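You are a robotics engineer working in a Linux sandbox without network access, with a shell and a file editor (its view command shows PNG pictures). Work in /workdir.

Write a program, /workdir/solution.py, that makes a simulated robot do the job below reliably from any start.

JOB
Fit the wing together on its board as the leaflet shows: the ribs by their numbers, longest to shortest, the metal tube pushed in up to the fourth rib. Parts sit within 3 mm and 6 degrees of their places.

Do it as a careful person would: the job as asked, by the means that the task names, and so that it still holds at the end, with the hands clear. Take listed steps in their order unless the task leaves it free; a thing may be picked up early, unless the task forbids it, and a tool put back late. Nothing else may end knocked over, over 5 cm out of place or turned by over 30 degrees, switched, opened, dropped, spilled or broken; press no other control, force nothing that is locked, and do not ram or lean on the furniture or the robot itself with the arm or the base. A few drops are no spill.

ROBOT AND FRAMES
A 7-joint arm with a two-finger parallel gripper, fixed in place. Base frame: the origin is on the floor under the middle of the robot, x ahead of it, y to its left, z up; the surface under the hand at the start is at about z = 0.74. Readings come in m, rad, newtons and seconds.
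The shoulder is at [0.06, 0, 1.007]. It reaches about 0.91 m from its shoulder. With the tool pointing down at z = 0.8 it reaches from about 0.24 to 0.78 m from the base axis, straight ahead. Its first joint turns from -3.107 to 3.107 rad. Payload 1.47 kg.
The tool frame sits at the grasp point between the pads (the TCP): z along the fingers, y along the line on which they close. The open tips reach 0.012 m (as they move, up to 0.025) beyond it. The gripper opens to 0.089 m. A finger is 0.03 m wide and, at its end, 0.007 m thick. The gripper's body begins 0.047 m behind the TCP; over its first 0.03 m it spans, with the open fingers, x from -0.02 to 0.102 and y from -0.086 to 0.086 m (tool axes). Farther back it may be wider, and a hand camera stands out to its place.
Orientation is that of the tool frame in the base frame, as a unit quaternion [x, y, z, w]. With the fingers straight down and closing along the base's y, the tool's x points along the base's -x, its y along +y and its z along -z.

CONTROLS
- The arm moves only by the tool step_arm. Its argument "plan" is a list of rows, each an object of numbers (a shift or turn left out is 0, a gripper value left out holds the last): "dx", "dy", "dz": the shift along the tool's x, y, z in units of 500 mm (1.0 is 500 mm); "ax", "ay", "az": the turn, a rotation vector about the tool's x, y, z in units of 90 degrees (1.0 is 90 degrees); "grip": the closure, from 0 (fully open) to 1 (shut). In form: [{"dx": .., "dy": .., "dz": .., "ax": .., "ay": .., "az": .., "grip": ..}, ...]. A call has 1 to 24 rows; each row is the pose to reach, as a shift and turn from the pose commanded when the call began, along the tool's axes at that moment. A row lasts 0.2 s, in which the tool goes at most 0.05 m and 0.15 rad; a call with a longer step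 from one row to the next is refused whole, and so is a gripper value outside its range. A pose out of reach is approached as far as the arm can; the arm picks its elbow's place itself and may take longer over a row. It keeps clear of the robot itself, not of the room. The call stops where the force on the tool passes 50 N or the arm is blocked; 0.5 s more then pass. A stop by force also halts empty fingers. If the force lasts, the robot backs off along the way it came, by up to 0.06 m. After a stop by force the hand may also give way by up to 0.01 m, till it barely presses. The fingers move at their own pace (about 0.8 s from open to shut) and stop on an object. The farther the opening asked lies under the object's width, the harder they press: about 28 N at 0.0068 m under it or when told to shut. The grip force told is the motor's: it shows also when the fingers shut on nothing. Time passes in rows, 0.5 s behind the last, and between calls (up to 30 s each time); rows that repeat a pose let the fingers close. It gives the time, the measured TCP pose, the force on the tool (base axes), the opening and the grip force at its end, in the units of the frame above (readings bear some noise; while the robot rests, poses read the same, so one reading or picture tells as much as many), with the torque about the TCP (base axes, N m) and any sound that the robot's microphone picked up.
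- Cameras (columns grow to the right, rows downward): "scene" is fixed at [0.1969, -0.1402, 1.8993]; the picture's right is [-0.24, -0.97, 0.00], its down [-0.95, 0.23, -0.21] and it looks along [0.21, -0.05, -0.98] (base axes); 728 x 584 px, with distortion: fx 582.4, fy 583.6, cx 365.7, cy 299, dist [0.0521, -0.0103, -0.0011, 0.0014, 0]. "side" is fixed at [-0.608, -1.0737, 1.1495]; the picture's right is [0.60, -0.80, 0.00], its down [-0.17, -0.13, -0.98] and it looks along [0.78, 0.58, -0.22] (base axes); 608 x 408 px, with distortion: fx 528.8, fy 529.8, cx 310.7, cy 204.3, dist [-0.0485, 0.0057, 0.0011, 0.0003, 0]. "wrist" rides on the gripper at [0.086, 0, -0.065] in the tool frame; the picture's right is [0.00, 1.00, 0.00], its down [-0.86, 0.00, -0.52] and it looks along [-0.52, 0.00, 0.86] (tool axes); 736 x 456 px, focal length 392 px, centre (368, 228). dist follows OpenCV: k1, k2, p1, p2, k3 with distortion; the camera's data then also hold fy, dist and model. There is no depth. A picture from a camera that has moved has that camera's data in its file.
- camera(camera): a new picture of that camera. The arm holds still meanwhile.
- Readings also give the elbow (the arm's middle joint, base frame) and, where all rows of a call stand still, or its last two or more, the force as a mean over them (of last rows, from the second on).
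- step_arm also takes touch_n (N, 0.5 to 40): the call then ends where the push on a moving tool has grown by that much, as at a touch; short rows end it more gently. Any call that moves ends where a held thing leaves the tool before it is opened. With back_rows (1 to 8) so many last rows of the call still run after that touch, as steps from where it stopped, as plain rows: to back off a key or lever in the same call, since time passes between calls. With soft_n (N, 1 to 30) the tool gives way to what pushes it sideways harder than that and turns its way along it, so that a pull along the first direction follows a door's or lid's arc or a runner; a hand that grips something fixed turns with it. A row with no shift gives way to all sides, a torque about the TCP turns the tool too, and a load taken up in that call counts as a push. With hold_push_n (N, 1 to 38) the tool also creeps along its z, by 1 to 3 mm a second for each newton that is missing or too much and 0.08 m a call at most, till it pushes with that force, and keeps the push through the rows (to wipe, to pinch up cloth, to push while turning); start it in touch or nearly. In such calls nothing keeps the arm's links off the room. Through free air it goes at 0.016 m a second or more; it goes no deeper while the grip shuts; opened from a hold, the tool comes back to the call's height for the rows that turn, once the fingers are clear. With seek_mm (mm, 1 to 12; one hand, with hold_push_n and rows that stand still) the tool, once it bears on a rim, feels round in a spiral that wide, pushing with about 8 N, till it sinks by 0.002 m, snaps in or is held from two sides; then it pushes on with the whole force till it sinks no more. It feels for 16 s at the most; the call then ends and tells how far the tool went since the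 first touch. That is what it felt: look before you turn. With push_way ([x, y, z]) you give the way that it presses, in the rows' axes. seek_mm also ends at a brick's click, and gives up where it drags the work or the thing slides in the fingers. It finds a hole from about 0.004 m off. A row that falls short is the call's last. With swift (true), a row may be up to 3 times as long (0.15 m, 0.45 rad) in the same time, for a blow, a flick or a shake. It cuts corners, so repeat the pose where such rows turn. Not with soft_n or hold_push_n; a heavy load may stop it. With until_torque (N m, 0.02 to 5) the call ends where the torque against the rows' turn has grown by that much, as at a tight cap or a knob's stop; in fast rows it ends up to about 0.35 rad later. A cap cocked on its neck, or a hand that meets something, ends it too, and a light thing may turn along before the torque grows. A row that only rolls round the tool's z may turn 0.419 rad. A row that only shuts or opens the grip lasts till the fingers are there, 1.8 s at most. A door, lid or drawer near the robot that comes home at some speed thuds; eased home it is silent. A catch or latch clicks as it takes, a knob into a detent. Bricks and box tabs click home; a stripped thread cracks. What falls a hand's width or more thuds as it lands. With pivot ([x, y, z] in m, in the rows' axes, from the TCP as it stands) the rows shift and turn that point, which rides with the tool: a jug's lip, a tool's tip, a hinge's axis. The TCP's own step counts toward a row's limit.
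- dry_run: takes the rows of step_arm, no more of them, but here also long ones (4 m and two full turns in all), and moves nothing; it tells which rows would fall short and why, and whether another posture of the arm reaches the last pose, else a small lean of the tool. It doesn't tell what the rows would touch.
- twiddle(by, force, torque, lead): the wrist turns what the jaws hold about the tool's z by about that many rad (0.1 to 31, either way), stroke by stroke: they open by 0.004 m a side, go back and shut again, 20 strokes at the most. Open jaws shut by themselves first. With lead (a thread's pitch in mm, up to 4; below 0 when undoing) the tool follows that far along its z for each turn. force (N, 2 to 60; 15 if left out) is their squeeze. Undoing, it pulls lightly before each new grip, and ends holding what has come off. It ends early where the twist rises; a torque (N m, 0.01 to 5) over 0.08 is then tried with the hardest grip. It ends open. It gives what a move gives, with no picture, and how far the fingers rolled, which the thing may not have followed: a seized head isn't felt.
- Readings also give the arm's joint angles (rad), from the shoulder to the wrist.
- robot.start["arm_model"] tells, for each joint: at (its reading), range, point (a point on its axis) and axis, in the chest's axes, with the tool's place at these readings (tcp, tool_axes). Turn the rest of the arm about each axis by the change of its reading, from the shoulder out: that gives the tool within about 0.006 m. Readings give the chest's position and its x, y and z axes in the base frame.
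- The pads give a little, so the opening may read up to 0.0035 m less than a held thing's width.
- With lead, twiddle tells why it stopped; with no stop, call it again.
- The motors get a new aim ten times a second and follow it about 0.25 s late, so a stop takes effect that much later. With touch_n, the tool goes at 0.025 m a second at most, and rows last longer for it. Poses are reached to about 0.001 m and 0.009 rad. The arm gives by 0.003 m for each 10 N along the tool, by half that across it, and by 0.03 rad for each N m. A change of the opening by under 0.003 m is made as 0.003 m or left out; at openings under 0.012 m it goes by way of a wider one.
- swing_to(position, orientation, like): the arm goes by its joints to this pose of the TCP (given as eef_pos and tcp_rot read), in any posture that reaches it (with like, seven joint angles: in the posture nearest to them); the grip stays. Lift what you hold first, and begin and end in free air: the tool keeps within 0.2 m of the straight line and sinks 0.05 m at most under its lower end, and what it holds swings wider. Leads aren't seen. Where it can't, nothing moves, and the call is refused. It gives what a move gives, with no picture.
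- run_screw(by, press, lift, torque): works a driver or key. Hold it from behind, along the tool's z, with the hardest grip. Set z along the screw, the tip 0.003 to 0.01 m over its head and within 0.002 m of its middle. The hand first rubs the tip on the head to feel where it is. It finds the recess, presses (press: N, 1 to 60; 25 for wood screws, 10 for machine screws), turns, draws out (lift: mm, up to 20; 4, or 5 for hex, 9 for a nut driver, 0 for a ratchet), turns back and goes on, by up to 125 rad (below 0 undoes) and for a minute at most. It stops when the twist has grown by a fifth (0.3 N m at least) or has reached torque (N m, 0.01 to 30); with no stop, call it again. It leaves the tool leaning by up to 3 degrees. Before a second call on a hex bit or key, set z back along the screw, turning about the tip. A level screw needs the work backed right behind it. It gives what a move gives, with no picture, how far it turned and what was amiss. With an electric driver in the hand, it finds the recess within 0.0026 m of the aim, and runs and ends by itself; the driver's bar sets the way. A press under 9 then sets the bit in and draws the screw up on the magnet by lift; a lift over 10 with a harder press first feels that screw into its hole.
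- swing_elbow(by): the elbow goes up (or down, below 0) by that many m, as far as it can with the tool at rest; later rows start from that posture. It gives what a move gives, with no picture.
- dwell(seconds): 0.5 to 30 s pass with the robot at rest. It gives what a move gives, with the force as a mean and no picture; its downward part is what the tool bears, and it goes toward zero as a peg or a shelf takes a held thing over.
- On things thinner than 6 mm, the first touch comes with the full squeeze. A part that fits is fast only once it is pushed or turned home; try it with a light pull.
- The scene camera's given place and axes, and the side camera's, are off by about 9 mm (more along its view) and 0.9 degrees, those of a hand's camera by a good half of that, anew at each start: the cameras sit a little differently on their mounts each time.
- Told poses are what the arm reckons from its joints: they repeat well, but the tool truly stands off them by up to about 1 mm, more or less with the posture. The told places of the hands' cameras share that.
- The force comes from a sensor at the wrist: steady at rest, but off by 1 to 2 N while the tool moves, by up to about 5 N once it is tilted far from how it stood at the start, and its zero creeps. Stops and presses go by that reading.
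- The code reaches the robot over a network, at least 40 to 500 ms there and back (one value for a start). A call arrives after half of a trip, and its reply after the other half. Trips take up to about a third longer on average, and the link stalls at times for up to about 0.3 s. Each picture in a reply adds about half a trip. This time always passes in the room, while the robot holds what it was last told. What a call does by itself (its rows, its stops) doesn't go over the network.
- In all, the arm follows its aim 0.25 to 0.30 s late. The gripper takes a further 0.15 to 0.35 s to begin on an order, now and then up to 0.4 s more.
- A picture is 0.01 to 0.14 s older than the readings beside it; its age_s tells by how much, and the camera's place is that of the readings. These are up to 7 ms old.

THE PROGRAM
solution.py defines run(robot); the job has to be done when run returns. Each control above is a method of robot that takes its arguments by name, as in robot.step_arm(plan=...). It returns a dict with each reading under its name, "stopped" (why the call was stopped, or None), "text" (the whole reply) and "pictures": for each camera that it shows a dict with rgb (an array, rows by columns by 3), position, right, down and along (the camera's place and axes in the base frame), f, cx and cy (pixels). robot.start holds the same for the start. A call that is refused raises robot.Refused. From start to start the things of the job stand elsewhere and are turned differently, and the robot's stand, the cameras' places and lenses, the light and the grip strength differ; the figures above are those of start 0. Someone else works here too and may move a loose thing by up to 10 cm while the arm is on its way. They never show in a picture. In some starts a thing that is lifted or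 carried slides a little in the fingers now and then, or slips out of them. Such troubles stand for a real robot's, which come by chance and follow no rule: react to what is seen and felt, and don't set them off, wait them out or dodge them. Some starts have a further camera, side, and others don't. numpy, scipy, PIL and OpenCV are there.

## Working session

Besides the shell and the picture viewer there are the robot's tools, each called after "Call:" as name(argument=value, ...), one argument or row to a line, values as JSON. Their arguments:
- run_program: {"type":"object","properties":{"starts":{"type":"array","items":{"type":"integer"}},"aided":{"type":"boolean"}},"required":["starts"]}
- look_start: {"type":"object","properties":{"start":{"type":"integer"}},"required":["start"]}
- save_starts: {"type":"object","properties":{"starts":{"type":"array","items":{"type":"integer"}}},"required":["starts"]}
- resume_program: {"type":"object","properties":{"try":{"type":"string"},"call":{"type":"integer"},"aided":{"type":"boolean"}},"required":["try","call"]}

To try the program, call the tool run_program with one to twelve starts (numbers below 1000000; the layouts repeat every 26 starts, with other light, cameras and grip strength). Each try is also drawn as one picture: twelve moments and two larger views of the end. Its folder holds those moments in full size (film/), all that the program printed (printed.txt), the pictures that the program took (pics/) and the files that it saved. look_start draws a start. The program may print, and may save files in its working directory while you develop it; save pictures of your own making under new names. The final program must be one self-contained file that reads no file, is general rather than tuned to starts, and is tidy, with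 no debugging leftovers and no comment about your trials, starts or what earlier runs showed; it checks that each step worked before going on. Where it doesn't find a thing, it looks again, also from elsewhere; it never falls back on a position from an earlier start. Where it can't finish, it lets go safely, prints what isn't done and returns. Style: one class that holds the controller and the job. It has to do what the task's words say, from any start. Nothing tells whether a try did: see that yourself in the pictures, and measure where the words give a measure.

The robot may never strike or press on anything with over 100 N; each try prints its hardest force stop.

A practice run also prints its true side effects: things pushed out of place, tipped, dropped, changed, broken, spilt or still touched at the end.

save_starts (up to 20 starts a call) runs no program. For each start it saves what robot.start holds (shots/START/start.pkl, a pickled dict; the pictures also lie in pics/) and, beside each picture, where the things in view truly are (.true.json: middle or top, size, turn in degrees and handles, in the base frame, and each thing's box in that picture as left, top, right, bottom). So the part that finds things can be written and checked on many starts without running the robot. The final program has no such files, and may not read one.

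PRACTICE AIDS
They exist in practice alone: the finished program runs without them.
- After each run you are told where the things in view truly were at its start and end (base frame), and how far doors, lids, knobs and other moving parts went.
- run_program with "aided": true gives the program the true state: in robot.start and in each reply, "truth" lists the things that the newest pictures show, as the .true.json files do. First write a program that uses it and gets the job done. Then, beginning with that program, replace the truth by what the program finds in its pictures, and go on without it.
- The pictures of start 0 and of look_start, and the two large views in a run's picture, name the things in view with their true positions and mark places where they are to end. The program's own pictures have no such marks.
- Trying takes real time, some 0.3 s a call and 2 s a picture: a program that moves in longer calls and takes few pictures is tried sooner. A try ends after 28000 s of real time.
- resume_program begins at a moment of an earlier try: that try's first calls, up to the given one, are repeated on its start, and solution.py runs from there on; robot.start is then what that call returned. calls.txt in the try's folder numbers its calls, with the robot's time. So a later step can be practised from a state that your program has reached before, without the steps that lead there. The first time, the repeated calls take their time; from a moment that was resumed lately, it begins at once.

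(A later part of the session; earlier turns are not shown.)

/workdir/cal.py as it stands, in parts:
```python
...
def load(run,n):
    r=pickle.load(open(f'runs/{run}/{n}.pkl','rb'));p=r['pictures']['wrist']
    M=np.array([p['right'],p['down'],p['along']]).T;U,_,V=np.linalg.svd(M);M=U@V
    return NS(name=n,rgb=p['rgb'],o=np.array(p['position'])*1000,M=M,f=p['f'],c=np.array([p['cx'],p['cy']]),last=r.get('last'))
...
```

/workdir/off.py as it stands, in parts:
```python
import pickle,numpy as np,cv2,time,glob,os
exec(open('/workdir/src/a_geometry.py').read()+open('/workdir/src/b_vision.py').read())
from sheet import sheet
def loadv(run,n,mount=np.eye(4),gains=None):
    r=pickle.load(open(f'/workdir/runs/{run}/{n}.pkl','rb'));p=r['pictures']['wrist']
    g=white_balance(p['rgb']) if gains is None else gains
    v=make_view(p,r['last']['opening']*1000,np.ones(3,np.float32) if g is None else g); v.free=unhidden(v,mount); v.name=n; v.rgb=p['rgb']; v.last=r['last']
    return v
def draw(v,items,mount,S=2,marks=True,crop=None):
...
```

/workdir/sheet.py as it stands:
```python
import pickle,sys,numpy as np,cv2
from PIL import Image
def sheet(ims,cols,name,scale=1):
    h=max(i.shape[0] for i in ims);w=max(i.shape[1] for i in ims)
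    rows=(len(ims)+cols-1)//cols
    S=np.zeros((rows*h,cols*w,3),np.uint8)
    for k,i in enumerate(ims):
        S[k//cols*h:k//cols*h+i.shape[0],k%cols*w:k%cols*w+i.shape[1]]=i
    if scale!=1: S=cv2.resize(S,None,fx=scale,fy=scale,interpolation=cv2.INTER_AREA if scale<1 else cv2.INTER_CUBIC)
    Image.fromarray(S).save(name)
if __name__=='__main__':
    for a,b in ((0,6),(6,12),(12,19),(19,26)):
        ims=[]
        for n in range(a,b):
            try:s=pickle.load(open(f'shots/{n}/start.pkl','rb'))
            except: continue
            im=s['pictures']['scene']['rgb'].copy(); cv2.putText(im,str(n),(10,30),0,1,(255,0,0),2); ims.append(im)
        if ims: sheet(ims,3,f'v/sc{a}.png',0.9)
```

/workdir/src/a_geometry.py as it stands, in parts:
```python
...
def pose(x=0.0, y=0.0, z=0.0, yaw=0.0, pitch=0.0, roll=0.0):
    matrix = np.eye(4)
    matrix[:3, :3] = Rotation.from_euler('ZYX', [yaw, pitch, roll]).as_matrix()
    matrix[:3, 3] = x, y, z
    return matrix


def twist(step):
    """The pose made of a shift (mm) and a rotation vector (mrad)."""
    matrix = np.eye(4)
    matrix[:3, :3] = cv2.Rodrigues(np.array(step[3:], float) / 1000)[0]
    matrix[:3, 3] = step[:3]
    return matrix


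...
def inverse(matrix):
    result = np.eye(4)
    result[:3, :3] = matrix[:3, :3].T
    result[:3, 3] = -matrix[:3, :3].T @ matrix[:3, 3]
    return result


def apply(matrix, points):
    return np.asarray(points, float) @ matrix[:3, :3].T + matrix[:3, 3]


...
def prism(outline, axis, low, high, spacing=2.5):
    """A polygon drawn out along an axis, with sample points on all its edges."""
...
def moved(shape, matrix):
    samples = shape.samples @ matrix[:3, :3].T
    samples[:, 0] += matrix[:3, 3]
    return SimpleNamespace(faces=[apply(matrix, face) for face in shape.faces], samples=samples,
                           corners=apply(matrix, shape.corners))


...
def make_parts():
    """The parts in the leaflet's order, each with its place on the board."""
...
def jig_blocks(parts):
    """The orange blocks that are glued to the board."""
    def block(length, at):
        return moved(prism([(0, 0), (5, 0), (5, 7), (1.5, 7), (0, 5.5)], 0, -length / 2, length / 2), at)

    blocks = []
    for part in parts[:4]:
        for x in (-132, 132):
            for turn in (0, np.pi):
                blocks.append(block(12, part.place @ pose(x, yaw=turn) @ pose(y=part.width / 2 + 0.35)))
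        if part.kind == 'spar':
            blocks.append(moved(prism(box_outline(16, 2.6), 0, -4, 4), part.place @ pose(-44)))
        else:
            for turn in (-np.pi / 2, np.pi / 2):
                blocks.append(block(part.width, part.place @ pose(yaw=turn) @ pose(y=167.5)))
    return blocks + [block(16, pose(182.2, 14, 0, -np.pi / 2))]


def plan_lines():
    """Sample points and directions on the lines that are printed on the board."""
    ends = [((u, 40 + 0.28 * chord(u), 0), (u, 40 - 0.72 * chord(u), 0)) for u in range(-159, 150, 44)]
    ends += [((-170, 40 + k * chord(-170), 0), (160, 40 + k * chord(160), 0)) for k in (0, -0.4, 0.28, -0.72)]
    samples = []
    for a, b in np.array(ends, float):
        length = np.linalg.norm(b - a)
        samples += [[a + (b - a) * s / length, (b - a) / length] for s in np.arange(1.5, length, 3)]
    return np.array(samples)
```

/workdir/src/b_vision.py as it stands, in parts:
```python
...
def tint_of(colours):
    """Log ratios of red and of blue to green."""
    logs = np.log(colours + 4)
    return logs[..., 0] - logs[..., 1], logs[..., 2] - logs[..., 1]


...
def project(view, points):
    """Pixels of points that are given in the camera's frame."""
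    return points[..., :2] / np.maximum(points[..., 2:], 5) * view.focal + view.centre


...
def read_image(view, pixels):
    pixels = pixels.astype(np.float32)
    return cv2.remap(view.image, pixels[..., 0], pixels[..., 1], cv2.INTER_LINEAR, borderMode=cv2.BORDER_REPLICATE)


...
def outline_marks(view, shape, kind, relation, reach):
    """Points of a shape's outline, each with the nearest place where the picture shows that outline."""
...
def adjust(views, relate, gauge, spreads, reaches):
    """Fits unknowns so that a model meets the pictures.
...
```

View /workdir/v/xt0.png

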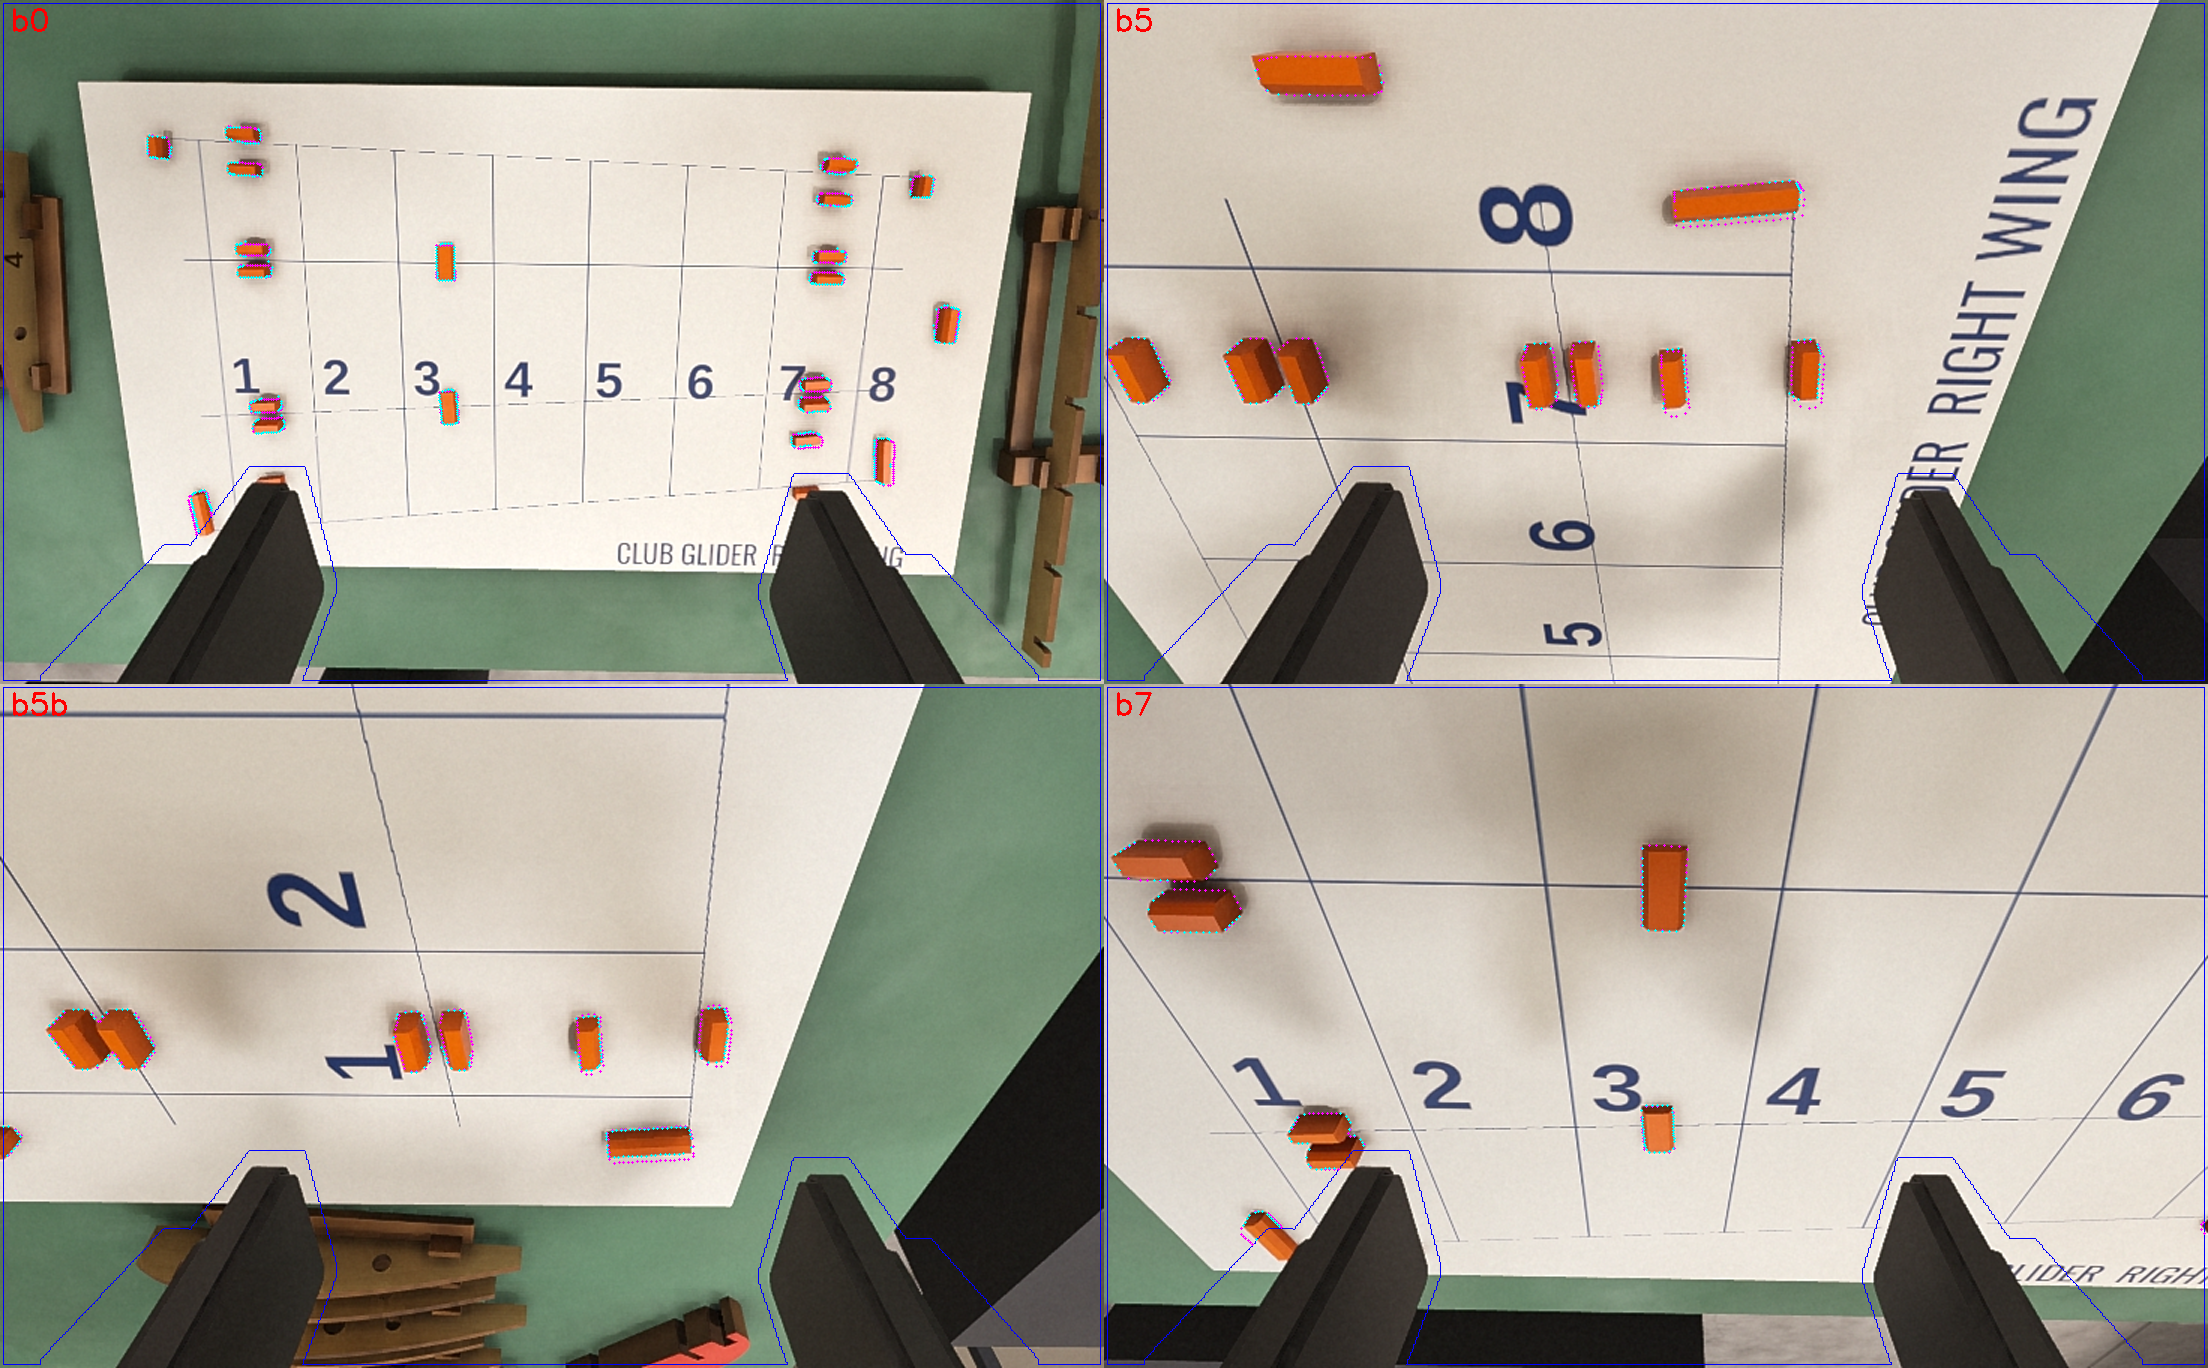

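```bash
cd /workdir && python - <<'E'
s=open('src/a_geometry.py').read()
s=s.replace('''    def block(length, at):
        return moved(prism([(0, 0), (5, 0), (5, 7), (1.5, 7), (0, 5.5)], 0, -length / 2, length / 2), at)

    blocks = []
    for part in parts[:4]:
        for x in (-132, 132):
            for turn in (0, np.pi):
                blocks.append(block(12, part.place @ pose(x, yaw=turn) @ pose(y=part.width / 2 + 0.35)))
''','''    def block(length, top, at):
        return moved(prism([(0, 0), (5, 0), (5, top), (1.5, top), (0, top - 1.5)], 0, -length / 2, length / 2), at)

    blocks = []
    for part in parts[:4]:
        top = 7 if part.height > 10 else 4
        for x in np.array([-132, 132]) / part.place[0, 0]:
            for turn in (0, np.pi):
                blocks.append(block(12, top, part.place @ pose(x, yaw=turn) @ pose(y=part.width / 2 + 0.35)))
''')
s=s.replace("block(part.width, part.place @","block(part.width, top, part.place @").replace("block(16, pose(182.2, 14,","block(16, 7, pose(182.4, 14,")
s=s.replace("[[a + (b - a) * s / length, (b - a) / length] for s","[[a + (b - a) * s / length - [0, 0.17, 0], (b - a) / length] for s")
open('src/a_geometry.py','w').write(s)
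E
python t1.py | egrep "start|^(1[6-9]|2[0-2]) "
cat > t2.py <<'E'
from off import *
import json
np.set_printoptions(suppress=True,linewidth=200)
parts=make_parts()
def truth(n):
    th=json.load(open(f'shots/{n}/pics/000_scene.true.json'))['things']; out={}
    nm={'joiner tube':'tube','wing tip block':'tip block'}
    for t in th:
        name=nm.get(t['name'],t['name']); yaw=np.radians(t['yaw'])
        if name=='plywood rib': name='rib %d'%round((156-t['size'][1]*1000)/6+1); yaw+=np.pi/2
        if name=='tip block': yaw+=np.pi/2
        out[name]=pose(t['centre'][0]*1000,t['centre'][1]*1000,t['foot_top_z'][0]*1000,yaw)
    return out
if __name__=='__main__':
  for run,st,sets in (('007_start0',0,dict(s='s0 s1 s5 s6 s7 s8',r='r0 r1 t0 r3',t='t0 t1 t2 r3')),('006_start11',11,dict(s='s0 s1 s2 s6 s8',r='r0 r1 r3 t0',t='t0 t1 t2 r3'))):
    m,B,g=pickle.load(open(f'cal_{run}.pkl','rb')); tr=truth(st); ims=[]
    for key,names in sets.items():
        V=[loadv(run,n,m,g) for n in names.split()]; items=[]
        for p in parts:
            if {'rib':'r','tip':'t'}.get(p.kind,'s')!=key or p.name not in tr: continue
            T=tr[p.name]; G=lambda v,r,R:outline_marks(v,p.shape,p.kind,r,R)
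            x,n=adjust(V,lambda y:[inverse(v.camera@m)@T@twist(y) for v in V],G,[3,3,2,20,10,20],(8,4,2.5,2))
            T=T@twist(x); items.append((p.shape,p.kind,T)); s=''
            for v in V:
                y,k=adjust([v],lambda y:[inverse(v.camera@m)@T@twist(y)],G,[3,3,.01,.01,.01,20],(4,2.5,2)); s+=f' | {y[0]:.2f} {y[1]:.2f} {y[5]:.0f} ({k})'
            print(p.name,x.round(1),n,s)
        ims+=[draw(v,items,m,1.5) for v in V[:2]]
    sheet(ims,2,f'v/x{st}.png')
E
python t2.py
```

```text
007_start0 blocks [  0.53  -3.38  -1.63  -1.16  -1.85 -13.03  -0.72   0.28   0.79   0.14] 4396 0.6
007_start0 both [  0.52  -3.5   -1.54  -1.66  -1.82 -13.28  -0.69   0.27   0.67   0.27] 11515 1.0
007_start0 lines [  0.48  -3.55  -1.5   -1.89  -1.69 -13.41  -0.68   0.26   0.63   0.37] 7159 0.5
16 [-138.3  -70.1    2.1] [0.02 0.15 0.88] 146
17 [-135.7  -97.2    2.1] [-0.01 -0.14  0.32] 138
18 [125.7 -44.1   2.1] [-0.22  0.19  0.86] 182
19 [128.3 -71.3   2.1] [-0.13  0.01  0.14] 166
20 [164.  -54.1   2.1] [-0.01  0.03  0.19] 331
21 [-174.   -87.3    2.1] [-0.14  0.07  0.6 ] 275
22 [184.7  14.    3.9] [0.01 0.01 0.06] 181
006_start11 blocks [  2.42  -4.1  -14.75   6.64  -5.52   7.26   0.61   0.44   0.54  -0.93] 2811 0.4
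006_start11 both [  2.4   -4.21 -14.74   6.18  -5.48   7.1    0.63   0.44   0.42  -0.92] 9663 0.9
006_start11 lines [  2.37  -4.24 -14.73   6.05  -5.41   7.13   0.63   0.43   0.38  -1.03] 6896 0.5
16 [-138.3  -70.1    2.1] [-0.04  0.09  0.54] 76
17 [-135.7  -97.2    2.1] [-0.06  0.14  0.52] 101
18 [125.7 -44.1   2.1] [-0.04  0.02  0.23] 101
19 [128.3 -71.3   2.1] [-0.    0.11  0.05] 108
20 [164.  -54.1   2.1] [ 0.14 -0.01  0.15] 220
21 [-174.   -87.3    2.1] [0.06 0.16 0.9 ] 129
22 [184.7  14.    3.9] [ 0.01 -0.01  0.04] 135
main spar [ -0.2   1.1   0.6 -34.5  -1.    5.6] 683  | 0.26 0.18 1 (196) | -0.23 -0.19 1 (191) | 0.39 0.13 1 (154) | -0.27 -0.17 1 (67) | 1.52 -3.34 14 (39) | 0.12 0.58 5 (71)
rear spar [-0.6  1.3 -0.3 40.2 -1.2 -3.2] 703  | 0.37 0.86 -2 (211) | 0.02 -0.67 6 (289) | 0.04 0.01 -0 (210) | -1.50 -1.66 7 (44) | -1.43 -1.78 8 (19) | 0.00 0.00 0 (0)
leading edge [ -0.4   2.6   0.5 274.9   0.5   5.5] 355  | -0.00 1.38 1 (106) | -0.07 -0.74 -0 (109) | -0.56 -1.09 1 (112) | 0.00 0.10 -2 (65) | 0.69 1.00 -5 (42) | -0.58 0.02 0 (52)
trailing edge [  3.2  -0.5   2.6 -11.    2.2  -3.1] 182  | 0.36 0.92 -10 (34) | 0.01 0.29 -30 (22) | 0.32 -1.55 10 (31) | 0.00 -0.42 11 (4) | 0.01 -0.63 -1 (5) | 0.38 -1.26 -9 (41)
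carbon spar [ 0.8  0.7  0.7 23.7 -0.8  6.8] 548  | 0.59 0.19 -0 (166) | -0.97 -0.47 1 (140) | -0.07 0.31 0 (170) | -0.00 -0.26 -2 (28) | -0.54 0.15 -3 (25) | 0.04 0.39 3 (56)
tube [ 0.1  1.2  3.7  1.1  7.8 -8.6] 85  | -0.81 2.19 0 (31) | 1.40 0.89 -7 (37) | 2.38 3.29 19 (26) | -0.10 -0.42 9 (16) | -0.00 -0.00 -1 (4) | 0.71 0.47 6 (13)
rib 1 [ -0.3  -0.1   0.6 -67.2   3.9  -3.7] 161  | -0.01 0.07 -0 (58) | 0.09 -0.02 0 (65) | 0.32 0.39 -1 (18) | -0.47 0.24 2 (27)
rib 2 [-0.1  1.5  0.6 34.5  3.1  4.1] 214  | -0.04 0.02 -0 (72) | 0.17 0.03 1 (65) | -0.06 -0.40 -2 (17) | -0.09 -0.12 -3 (61)
rib 3 [ 0.4  0.4  0.9 -1.3  3.4  1.1] 223  | 0.08 0.49 -10 (64) | 0.07 -0.02 0 (90) | -0.20 0.14 2 (14) | -0.10 0.03 0 (56)
rib 4 [-0.4  0.4  0.3 30.5  4.8  2.4] 159  | 0.46 -0.62 -16 (55) | 0.05 -0.03 1 (91) | -0.19 0.15 2 (18) | -0.20 0.18 -1 (6)
rib 5 [  0.1   0.9   1.  -25.6  -3.7   4.8] 126  | -0.03 0.03 1 (34) | 0.35 -0.14 -2 (44) | 0.02 -0.03 -0 (8) | -0.12 -0.11 -2 (39)
rib 6 [-0.2  0.3  1.2 -3.5 -1.5  0.9] 123  | 0.00 -0.01 0 (40) | 0.07 -0.05 -0 (44) | -0.71 -0.68 2 (10) | -0.12 0.20 -1 (34)
rib 7 [ 0.3  1.4  0.8 10.3  4.5  0.7] 94  | 0.33 -0.45 -10 (40) | 0.06 0.05 2 (39) | -0.37 0.04 -0 (7) | -0.04 0.44 -7 (13)
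rib 8 [ 0.2  1.3  2.3 10.9 -2.2  5. ] 68  | 0.99 0.22 4 (30) | 0.21 -0.03 -1 (33) | 0.00 0.00 0 (0) | -0.68 0.36 2 (20)
tip block [ 0.1 -0.6  1.4 -8.7 -3.9  3. ] 357  | -0.28 0.04 1 (129) | 0.12 -0.11 -4 (74) | -0.10 0.02 2 (106) | -1.33 -0.30 -5 (60)
main spar [ -0.3  -0.7   0.2 -22.5   2.    4.3] 664  | 0.66 -0.05 1 (178) | 1.02 0.34 1 (193) | -0.10 -0.12 -0 (102) | -0.20 -0.45 2 (143) | -0.83 0.06 -1 (86)
rear spar [ -0.9  -1.    0.3 -33.3   0.1   4.7] 872  | 0.68 0.19 -0 (202) | 1.57 0.19 -0 (178) | 0.22 -0.13 -1 (178) | 0.63 -0.14 1 (163) | -0.28 -0.24 1 (174)
leading edge [  0.1   1.7   0.7 340.3  -0.3   3.3] 223  | 3.44 0.07 -9 (50) | 3.91 -0.77 -1 (112) | 0.46 0.35 -2 (99) | -0.15 -2.03 14 (54) | -3.77 0.13 -0 (91)
trailing edge [  3.8   4.    6.8 -58.   22.1   2.8] 310  | -0.48 0.06 -2 (42) | 0.00 0.52 -1 (70) | -1.41 -0.44 -9 (6) | 2.40 0.07 2 (73) | -0.01 0.29 33 (3)
carbon spar [ 0.9 -0.1  0.5 29.1 -1.3  2.4] 518  | -0.56 0.05 -1 (181) | -0.06 -0.03 -0 (160) | 0.13 -0.09 -0 (108) | -0.92 0.96 -8 (51) | 0.76 -0.47 5 (30)
tube [-0.1  3.7  4.5 -1.3 10.2  9.7] 98  | 2.18 -0.12 -7 (26) | -0.17 0.34 10 (27) | -1.91 -0.02 2 (27) | 1.11 -3.65 -12 (4) | 0.49 -0.63 16 (13)
rib 1 [ 0.7 -0.3  1.2 15.7  2.7 -3.1] 198  | 0.14 0.38 -1 (63) | 0.08 -0.17 -0 (68) | 0.33 0.02 1 (72) | 0.30 1.69 13 (21)
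rib 2 [ 1.1  0.5  0.4 60.   4.7 -2.9] 196  | 0.25 0.13 1 (53) | -0.08 -0.08 -2 (74) | -0.06 0.06 0 (67) | -0.10 -1.08 -5 (21)
rib 3 [  0.5  -1.3   0.8 -56.2   3.7 -11.7] 117  | -0.07 2.92 -34 (77) | 0.32 0.01 0 (79) | -0.09 -0.03 -1 (26) | -0.37 0.52 -1 (16)
rib 4 [ 0.4 -0.   0.7 40.8 -1.6 -0.9] 265  | 0.14 0.23 -4 (38) | 0.32 -0.03 2 (78) | -0.11 -0.03 -2 (140) | -0.49 0.55 3 (14)
rib 5 [  0.6  -0.6   0.9 -15.   -2.   -4.7] 145  | 0.18 0.27 1 (40) | 0.13 -0.09 -0 (47) | 0.04 0.10 2 (56) | -0.29 0.10 -0 (8)
rib 6 [  0.6  -1.1   1.7   7.2 -11.   -6. ] 126  | 0.19 0.14 -0 (40) | 0.14 -0.22 -1 (43) | 0.04 0.02 0 (47) | -1.32 -1.53 2 (10)
rib 7 [ 1.  -0.6  1.  13.8  0.  -6. ] 115  | 0.51 -0.22 -7 (34) | 0.18 0.06 3 (39) | -0.04 -0.01 -1 (38) | -0.72 0.10 1 (13)
rib 8 [ 1.3 -0.   2.7  9.6 -9.7 -3.3] 67  | -0.37 0.67 12 (28) | 0.02 -0.79 -13 (28) | -0.55 1.10 10 (31) | -1.65 0.08 1 (8)
tip block [  0.5  -1.6   2.1 -55.1   6.4  16.7] 347  | 0.08 0.14 -4 (100) | -0.20 0.15 -8 (107) | 0.10 -0.05 4 (94) | -0.24 -1.50 -32 (52)
```

View /workdir/v/x0.png

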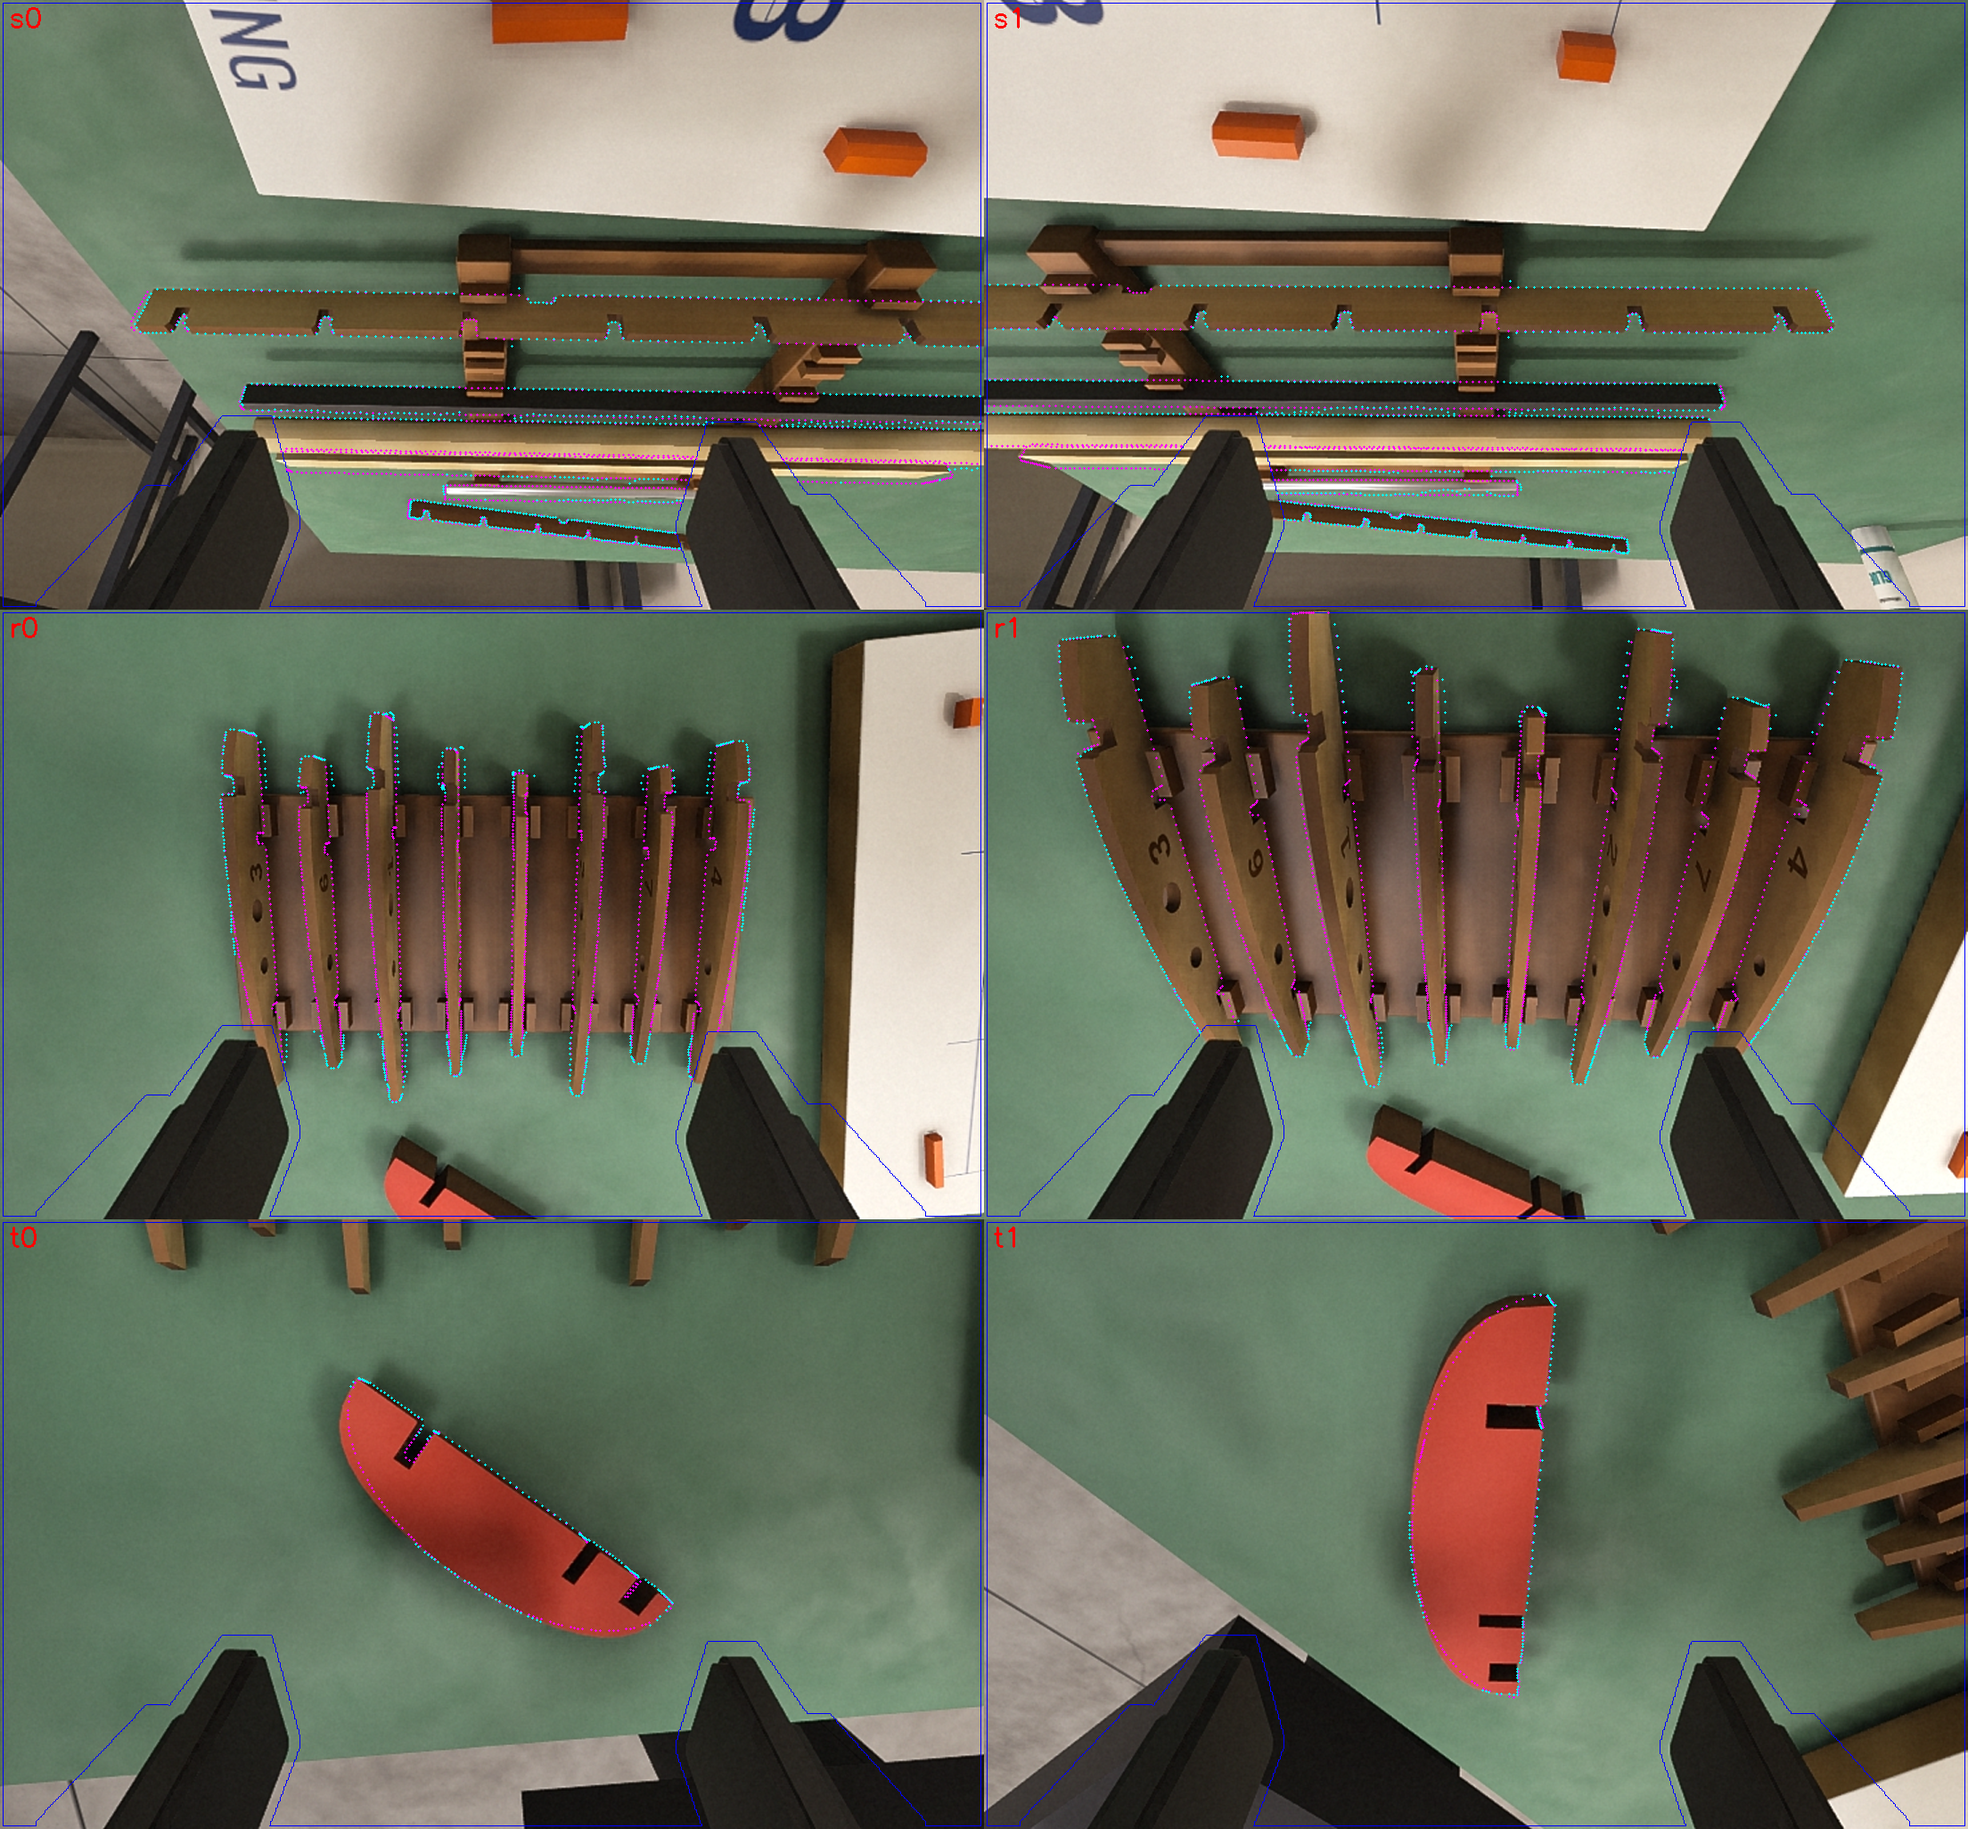

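```bash
cd /workdir && cat > t3.py <<'E'
from off import *
np.set_printoptions(suppress=True,linewidth=250,precision=2)
def prof(run,n,a,b):
    m,B,g=pickle.load(open(f'cal_{run}.pkl','rb')); v=loadv(run,n,m,g)
    N=int(max(abs(b[0]-a[0]),abs(b[1]-a[1])))+1
    P=np.linspace(a,b,N)[None]; c=read_image(v,P)[0]; r,bl=tint_of(c)
    print(run,n,'white',v.white); print('R',c[:,0].astype(int)); print('G',c[:,1].astype(int)); print('B',c[:,2].astype(int)); print('r',(r*100).astype(int)); print('b',(bl*100).astype(int))
prof('007_start0','r1',(305,55),(340,55))
prof('007_start0','s5',(360,80),(400,80))
prof('007_start0','s5',(280,80),(330,80))
prof('007_start0','s5',(440,200),(475,200))
prof('006_start11','s0',(360,80),(400,80))
prof('006_start11','s0',(400,80),(445,80))
prof('006_start11','s0',(455,220),(485,220))
prof('006_start11','s0',(255,80),(295,80))
prof('006_start11','s0',(322,80),(355,80))
E
python t3.py
```

```text
007_start0 r1 white 227.5
R [ 32  34  31  31  33  32  31  29  28  30  29  29  27  26  27  27  27  42  76  78  78  77  76  78  80  81  77  76  75  74  74 121 121 124 124  63]
G [ 42  44  40  39  41  40  38  34  33  36  35  35  33  33  34  32  28  34  59  56  54  53  53  55  59  59  56  55  55  53  53 103 103 106 116  66]
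B [29 32 29 28 31 29 30 27 25 28 26 25 25 26 26 24 20 22 43 38 37 35 34 37 40 40 37 36 36 33 28 69 64 70 85 42]
r [-22 -21 -20 -18 -17 -17 -15 -11 -14 -13 -13 -16 -17 -20 -19 -14  -2  19  24  32  35  36  34  33  29  30  30  31  30  32  32  16  16  15   6  -3]
b [-32 -27 -27 -28 -23 -27 -19 -19 -23 -21 -25 -28 -23 -19 -22 -24 -27 -36 -28 -34 -33 -36 -39 -35 -34 -34 -36 -37 -37 -42 -56 -36 -44 -38 -29 -40]
007_start0 s5 white 201.25
R [ 60  59  55  50  50  46  44  45  43  51 129 142 148 148 189 188 182 187 190 188 186 188 193 104  58  57  57  56  55  58  59  59  58  61  62  61  59  58  60  60  59]
G [ 83  82  77  73  71  66  62  61  54  52 120 125 130 128 171 170 166 171 175 172 170 174 187 104  69  76  76  76  75  76  78  81  80  81  82  79  78  77  80  79  76]
B [ 63  62  58  54  53  48  47  47  38  29  90  87  87  83 121 118 113 118 121 118 116 122 140  69  45  55  58  58  57  58  60  60  58  63  63  61  60  58  61  61  60]
r [-29 -29 -31 -34 -31 -31 -29 -26 -20   0   7  12  12  14   9  10   9   8   8   8   9   7   3   0 -16 -26 -26 -28 -28 -25 -24 -28 -30 -25 -25 -23 -24 -26 -25 -24 -23]
b [-24 -25 -25 -27 -26 -28 -24 -23 -31 -51 -27 -34 -38 -41 -33 -35 -36 -35 -35 -36 -36 -34 -27 -37 -38 -29 -24 -24 -24 -24 -23 -27 -29 -22 -23 -23 -23 -25 -24 -23 -21]
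007_start0 s5 white 201.25
R [72 73 74 77 78 79 80 79 79 77 77 78 82 82 79 80 80 81 78 80 78 80 80 80 80 80 78 78 79 75 76 78 78 76 78 78 77 70 68 63 61 59 55 52 52 50 51 49 42 44 47]
G [ 96  99 102 104 105 107 107 104 108 107 106 106 111 112 107 108 107 109 107 108 105 107 108 108 106 106 105 106 106 102 103 104 102 100 103 102 102  93  90  85  83  78  75  72  72  69  68  60  47  45  47]
B [74 77 78 80 83 86 85 81 83 82 82 84 88 89 84 85 86 88 84 86 83 85 84 84 84 84 83 83 81 78 80 84 82 79 82 82 81 72 70 65 63 60 57 55 55 53 54 50 40 41 45]
r [-27 -28 -29 -27 -27 -28 -27 -25 -29 -30 -29 -28 -28 -29 -28 -28 -27 -27 -29 -28 -27 -27 -28 -28 -26 -26 -27 -28 -27 -28 -28 -26 -24 -25 -25 -24 -25 -26 -26 -27 -27 -26 -28 -29 -29 -29 -25 -17  -9  -1   1]
b [-23 -24 -25 -25 -22 -20 -21 -23 -25 -25 -24 -22 -22 -21 -23 -22 -20 -20 -23 -21 -22 -21 -24 -24 -22 -22 -22 -23 -25 -25 -24 -20 -20 -22 -21 -20 -22 -23 -22 -24 -24 -23 -24 -24 -24 -23 -20 -15 -13  -7  -2]
007_start0 s5 white 201.25
R [210 187  80  67  67  69  70  68  67  69  71  69  71  70  72  72  73  75  75  74  75  74  68  57  48  47  47  45  42  38  36  31  29  27  29  80]
G [202 182  82  83  87  87  88  87  87  86  86  85  87  89  92  92  93  96  95  94  94  91  85  70  61  61  60  58  54  52  49  42  40  37  33  80]
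B [151 141  52  60  68  68  70  69  68  68  69  67  70  71  73  73  73  74  74  75  75  73  66  54  46  46  46  42  40  38  37  32  30  26  17  60]
r [  4   2  -1 -19 -24 -21 -21 -22 -24 -20 -17 -19 -19 -22 -23 -23 -22 -22 -21 -21 -20 -19 -20 -19 -20 -22 -21 -21 -22 -27 -26 -24 -25 -27  -8   0]
b [-27 -24 -41 -29 -22 -22 -20 -20 -22 -21 -19 -21 -19 -20 -20 -20 -21 -23 -22 -20 -20 -19 -22 -23 -25 -25 -23 -28 -26 -27 -24 -23 -24 -30 -55 -25]
006_start11 s0 white 224.0
R [ 68  69  73  69  66  62  58  56  54  58  79 128 161 185 208 217 215 216 221 222 220 207 156  95  69  64  63  64  63  62  63  63  65  65  65  63  61  62  63  59  55]
G [ 96  98 100  97  93  87  84  80  76  71  82 120 149 170 194 208 208 206 209 211 212 201 156 106  90  89  89  89  87  86  86  85  89  88  88  85  83  82  81  79  73]
B [ 74  75  78  75  71  67  65  61  57  50  56  85 107 122 145 156 154 153 156 159 162 156 117  74  65  68  70  71  69  67  66  66  70  68  69  67  66  65  63  61  56]
r [-32 -32 -29 -32 -31 -31 -33 -32 -30 -17  -2   6   8   8   7   4   3   4   5   5   3   2   0 -10 -24 -30 -31 -30 -29 -30 -28 -27 -29 -28 -28 -27 -28 -25 -22 -26 -25]
b [-24 -25 -23 -24 -25 -24 -24 -24 -25 -31 -34 -32 -31 -31 -28 -27 -28 -28 -28 -27 -26 -24 -27 -33 -30 -25 -22 -21 -21 -23 -25 -23 -22 -24 -22 -22 -21 -22 -22 -23 -23]
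006_start11 s0 white 224.0
R [ 55  58  56  53  51  49  48  44  48  70 122 182 219 227 225 225 225 222 221 222 223 222 222 221 221 222 222 221 221 223 224 224 222 221 222 224 202 134  73  65  65  66  67  70  74  78]
G [ 73  75  73  69  67  66  65  60  57  70 115 173 212 220 219 220 220 217 217 217 217 216 215 216 217 217 216 215 215 217 218 219 217 214 215 217 198 136  85  85  89  90  92  95 100 105]
B [ 56  57  56  53  51  51  49  45  39  48  86 136 169 176 174 175 173 172 171 172 172 171 170 170 170 170 169 169 170 172 173 172 170 167 167 171 156 102  58  63  69  70  72  76  79  81]
r [-25 -23 -23 -23 -25 -27 -27 -28 -15   0   5   4   3   3   2   2   2   2   2   2   2   2   3   2   2   2   2   2   2   2   2   2   2   3   3   3   2   0 -14 -24 -29 -28 -29 -28 -28 -28]
b [-23 -24 -23 -23 -24 -23 -25 -25 -34 -34 -27 -23 -22 -21 -22 -22 -23 -22 -23 -22 -22 -22 -22 -23 -23 -23 -23 -23 -22 -22 -22 -23 -23 -24 -24 -23 -22 -27 -34 -26 -24 -23 -23 -20 -21 -24]
006_start11 s0 white 224.0
R [ 56  55  52  49  47  46  47  54  99 146 165 172 170 165 165 152 135 125 118 124 127 125 124 117  97  81  79  78  78  83  89]
G [ 76  73  71  66  63  62  58  59  98 142 160 170 170 167 167 153 132 115  99  98  98  97  97  99  96  97 102 104 106 110 116]
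B [ 59  56  54  50  48  47  44  44  81 124 146 160 165 163 162 145 120  99  79  75  74  71  72  74  72  74  82  85  87  90  95]
r [-27 -25 -27 -27 -26 -27 -19  -6   1   2   3   1   0   0   0   0   2   8  17  22  25  24  23  16   1 -16 -23 -27 -28 -26 -24]
b [-22 -23 -24 -24 -24 -24 -24 -26 -17 -12  -8  -5  -2  -2  -2  -4  -8 -14 -21 -25 -26 -29 -28 -27 -27 -25 -20 -18 -18 -18 -18]
006_start11 s0 white 224.0
R [68 69 70 76 84 93 96 94 92 85 78 75 74 78 80 77 76 75 74 75 74 68 63 64 63 61 60 58 58 60 60 56 57 58 59 61 60 60 59 60 58]
G [ 92  90  86  81  76  74  72  69  70  66  62  62  71  85  98 101 103 103 101 102  99  92  88  86  85  83  82  80  80  81  80  76  78  79  79  81  81  81  82  84  79]
B [71 70 66 61 53 50 49 47 46 40 33 34 43 60 76 80 81 80 80 81 79 72 67 65 63 62 60 59 60 60 61 58 60 60 59 62 62 60 61 63 59]
r [-28 -24 -19  -5  10  22  27  29  26  24  22  18   4  -7 -18 -25 -28 -30 -29 -29 -27 -28 -30 -27 -27 -28 -28 -29 -29 -27 -26 -27 -28 -27 -26 -25 -27 -27 -30 -30 -27]
b [-24 -23 -25 -25 -32 -35 -35 -34 -38 -45 -57 -55 -46 -31 -23 -21 -22 -23 -21 -21 -21 -23 -25 -26 -26 -26 -28 -27 -25 -26 -24 -24 -23 -24 -26 -23 -23 -26 -26 -25 -26]
006_start11 s0 white 224.0
R [62 64 65 63 64 63 61 63 63 62 60 62 59 56 56 59 61 60 61 58 63 73 73 70 67 68 69 67 66 66 68 66 66 67]
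G [ 85  88  89  89  89  88  85  86  86  85  84  85  77  66  60  60  62  62  64  65  79  97 104 101  97  98  97  96  94  92  94  93  93  94]
B [66 70 70 69 68 67 65 66 66 67 65 67 62 57 57 59 62 61 62 60 70 82 82 79 76 76 75 75 73 72 74 72 72 73]
r [-28 -29 -29 -31 -30 -30 -30 -28 -28 -28 -30 -28 -24 -14  -5   0   0  -2  -3  -9 -20 -26 -33 -34 -34 -34 -32 -33 -33 -30 -30 -31 -31 -31]
b [-23 -21 -22 -24 -25 -25 -25 -25 -25 -22 -24 -22 -19 -12  -3   0   1   0  -1  -6 -11 -15 -22 -22 -22 -23 -24 -23 -23 -23 -22 -24 -24 -23]
```

```bash
cd /workdir && cat > t4.py <<'E'
from off import *
from t2 import truth
np.set_printoptions(suppress=True,linewidth=250,precision=2)
out=[]
for run,st,names in (('007_start0',0,'t0 t1 t2'),('006_start11',11,'t0 t2')):
    m,B,g=pickle.load(open(f'cal_{run}.pkl','rb')); T=truth(st)['tip block']
    for n in names.split():
        v=loadv(run,n,m,g); S=10
        X,Y=np.meshgrid(np.arange(-62,62,1/S),np.arange(20,-20,-1/S)); P=np.dstack([X,Y,X*0+16+B[2,3]-760])
        im=read_image(v,project(v,apply(inverse(v.camera@m)@T,P)))
        red=(im[...,0]-im[...,1]); k=(red>0.5*cv2.dilate(red,np.ones((25,25))))&(red>25)
        c=max(cv2.findContours(k.astype(np.uint8),cv2.RETR_EXTERNAL,cv2.CHAIN_APPROX_NONE)[0],key=len)[:,0]
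        Q=np.c_[X[c[:,1],c[:,0]],Y[c[:,1],c[:,0]]]
        f=Q[(Q[:,1]>12)&(((Q[:,0]>-27)&(Q[:,0]<20))|((Q[:,0]>-50)&(Q[:,0]<-39))|((Q[:,0]>32)&(Q[:,0]<39)))]; a,b=np.polyfit(f[:,0],f[:,1],1)
        th=np.arctan(a); Q=(Q-[0,b])@np.array([[np.cos(th),-np.sin(th)],[np.sin(th),np.cos(th)]]); mid=(Q[:,0].max()+Q[:,0].min())/2; Q[:,0]-=mid; Q[:,1]+=15
        print(n,'len',np.ptp(Q[:,0]).round(2),'w',np.ptp(Q[:,1]).round(2),'mid',mid.round(2),b.round(2))
        print('  arc',[float(Q[abs(Q[:,0]-x)<.3,1].min().round(1)) for x in (-54,-52,-48,-44,-40,-30,-20,-10,0,10,20,30,40,44,48,52,54)])
        s=Q[(abs(Q[:,1]-10)<2)&(abs(Q[:,0])<51.5)][:,0]; s=np.sort(s); print('  slots',[float(x.mean().round(2)) for x in np.split(s,np.where(np.diff(s)>1.5)[0]+1)])
        out.append(np.clip(im,0,255).astype(np.uint8))
sheet(out,2,'v/x.png',0.8)
E
python t4.py
```

```text
t0 len 110.5 w 30.08 mid -0.35 14.6
  arc [4.3, 0.5, -3.7, -6.4, -8.4, -11.7, -13.6, -14.7, -15.0, -14.6, -13.6, -11.6, -8.3, -6.3, -3.5, 0.5, 4.3]
  slots [-35.26, -30.02, 23.9, 28.29, 42.36, 49.8]
t1 len 110.7 w 30.01 mid -0.35 14.21
  arc [4.4, 0.7, -3.5, -6.3, -8.3, -11.5, -13.4, -14.5, -14.9, -14.5, -13.4, -11.4, -8.1, -6.1, -3.4, 0.7, 4.4]
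  slots [-35.28, -29.91, 24.09, 28.36, 42.59, 49.76]
t2 len 110.5 w 30.24 mid -0.25 14.32
  arc [4.7, 0.7, -3.4, -6.1, -8.3, -11.6, -13.6, -14.7, -15.1, -14.8, -13.5, -11.6, -8.4, -6.3, -3.5, 0.7, 4.2]
  slots [-35.27, -29.97, 23.88, 28.34, 42.35, 49.84]
t0 len 110.4 w 30.46 mid -0.0 14.71
  arc [4.1, 0.6, -3.5, -6.4, -8.5, -11.8, -13.9, -15.0, -15.2, -14.9, -13.8, -11.8, -8.5, -6.2, -3.4, 0.7, 4.5]
  slots [-35.03, -30.07, 23.79, 28.1, 42.28, 49.54]
t2 len 111.01 w 30.24 mid 0.29 14.83
  arc [4.4, 0.7, -3.3, -6.0, -7.9, -11.4, -13.4, -14.6, -15.0, -14.8, -13.7, -11.7, -8.4, -6.4, -3.7, 0.4, 4.0]
  slots [-34.46, -31.19, 23.98, 27.77, 42.39, 49.29]
```

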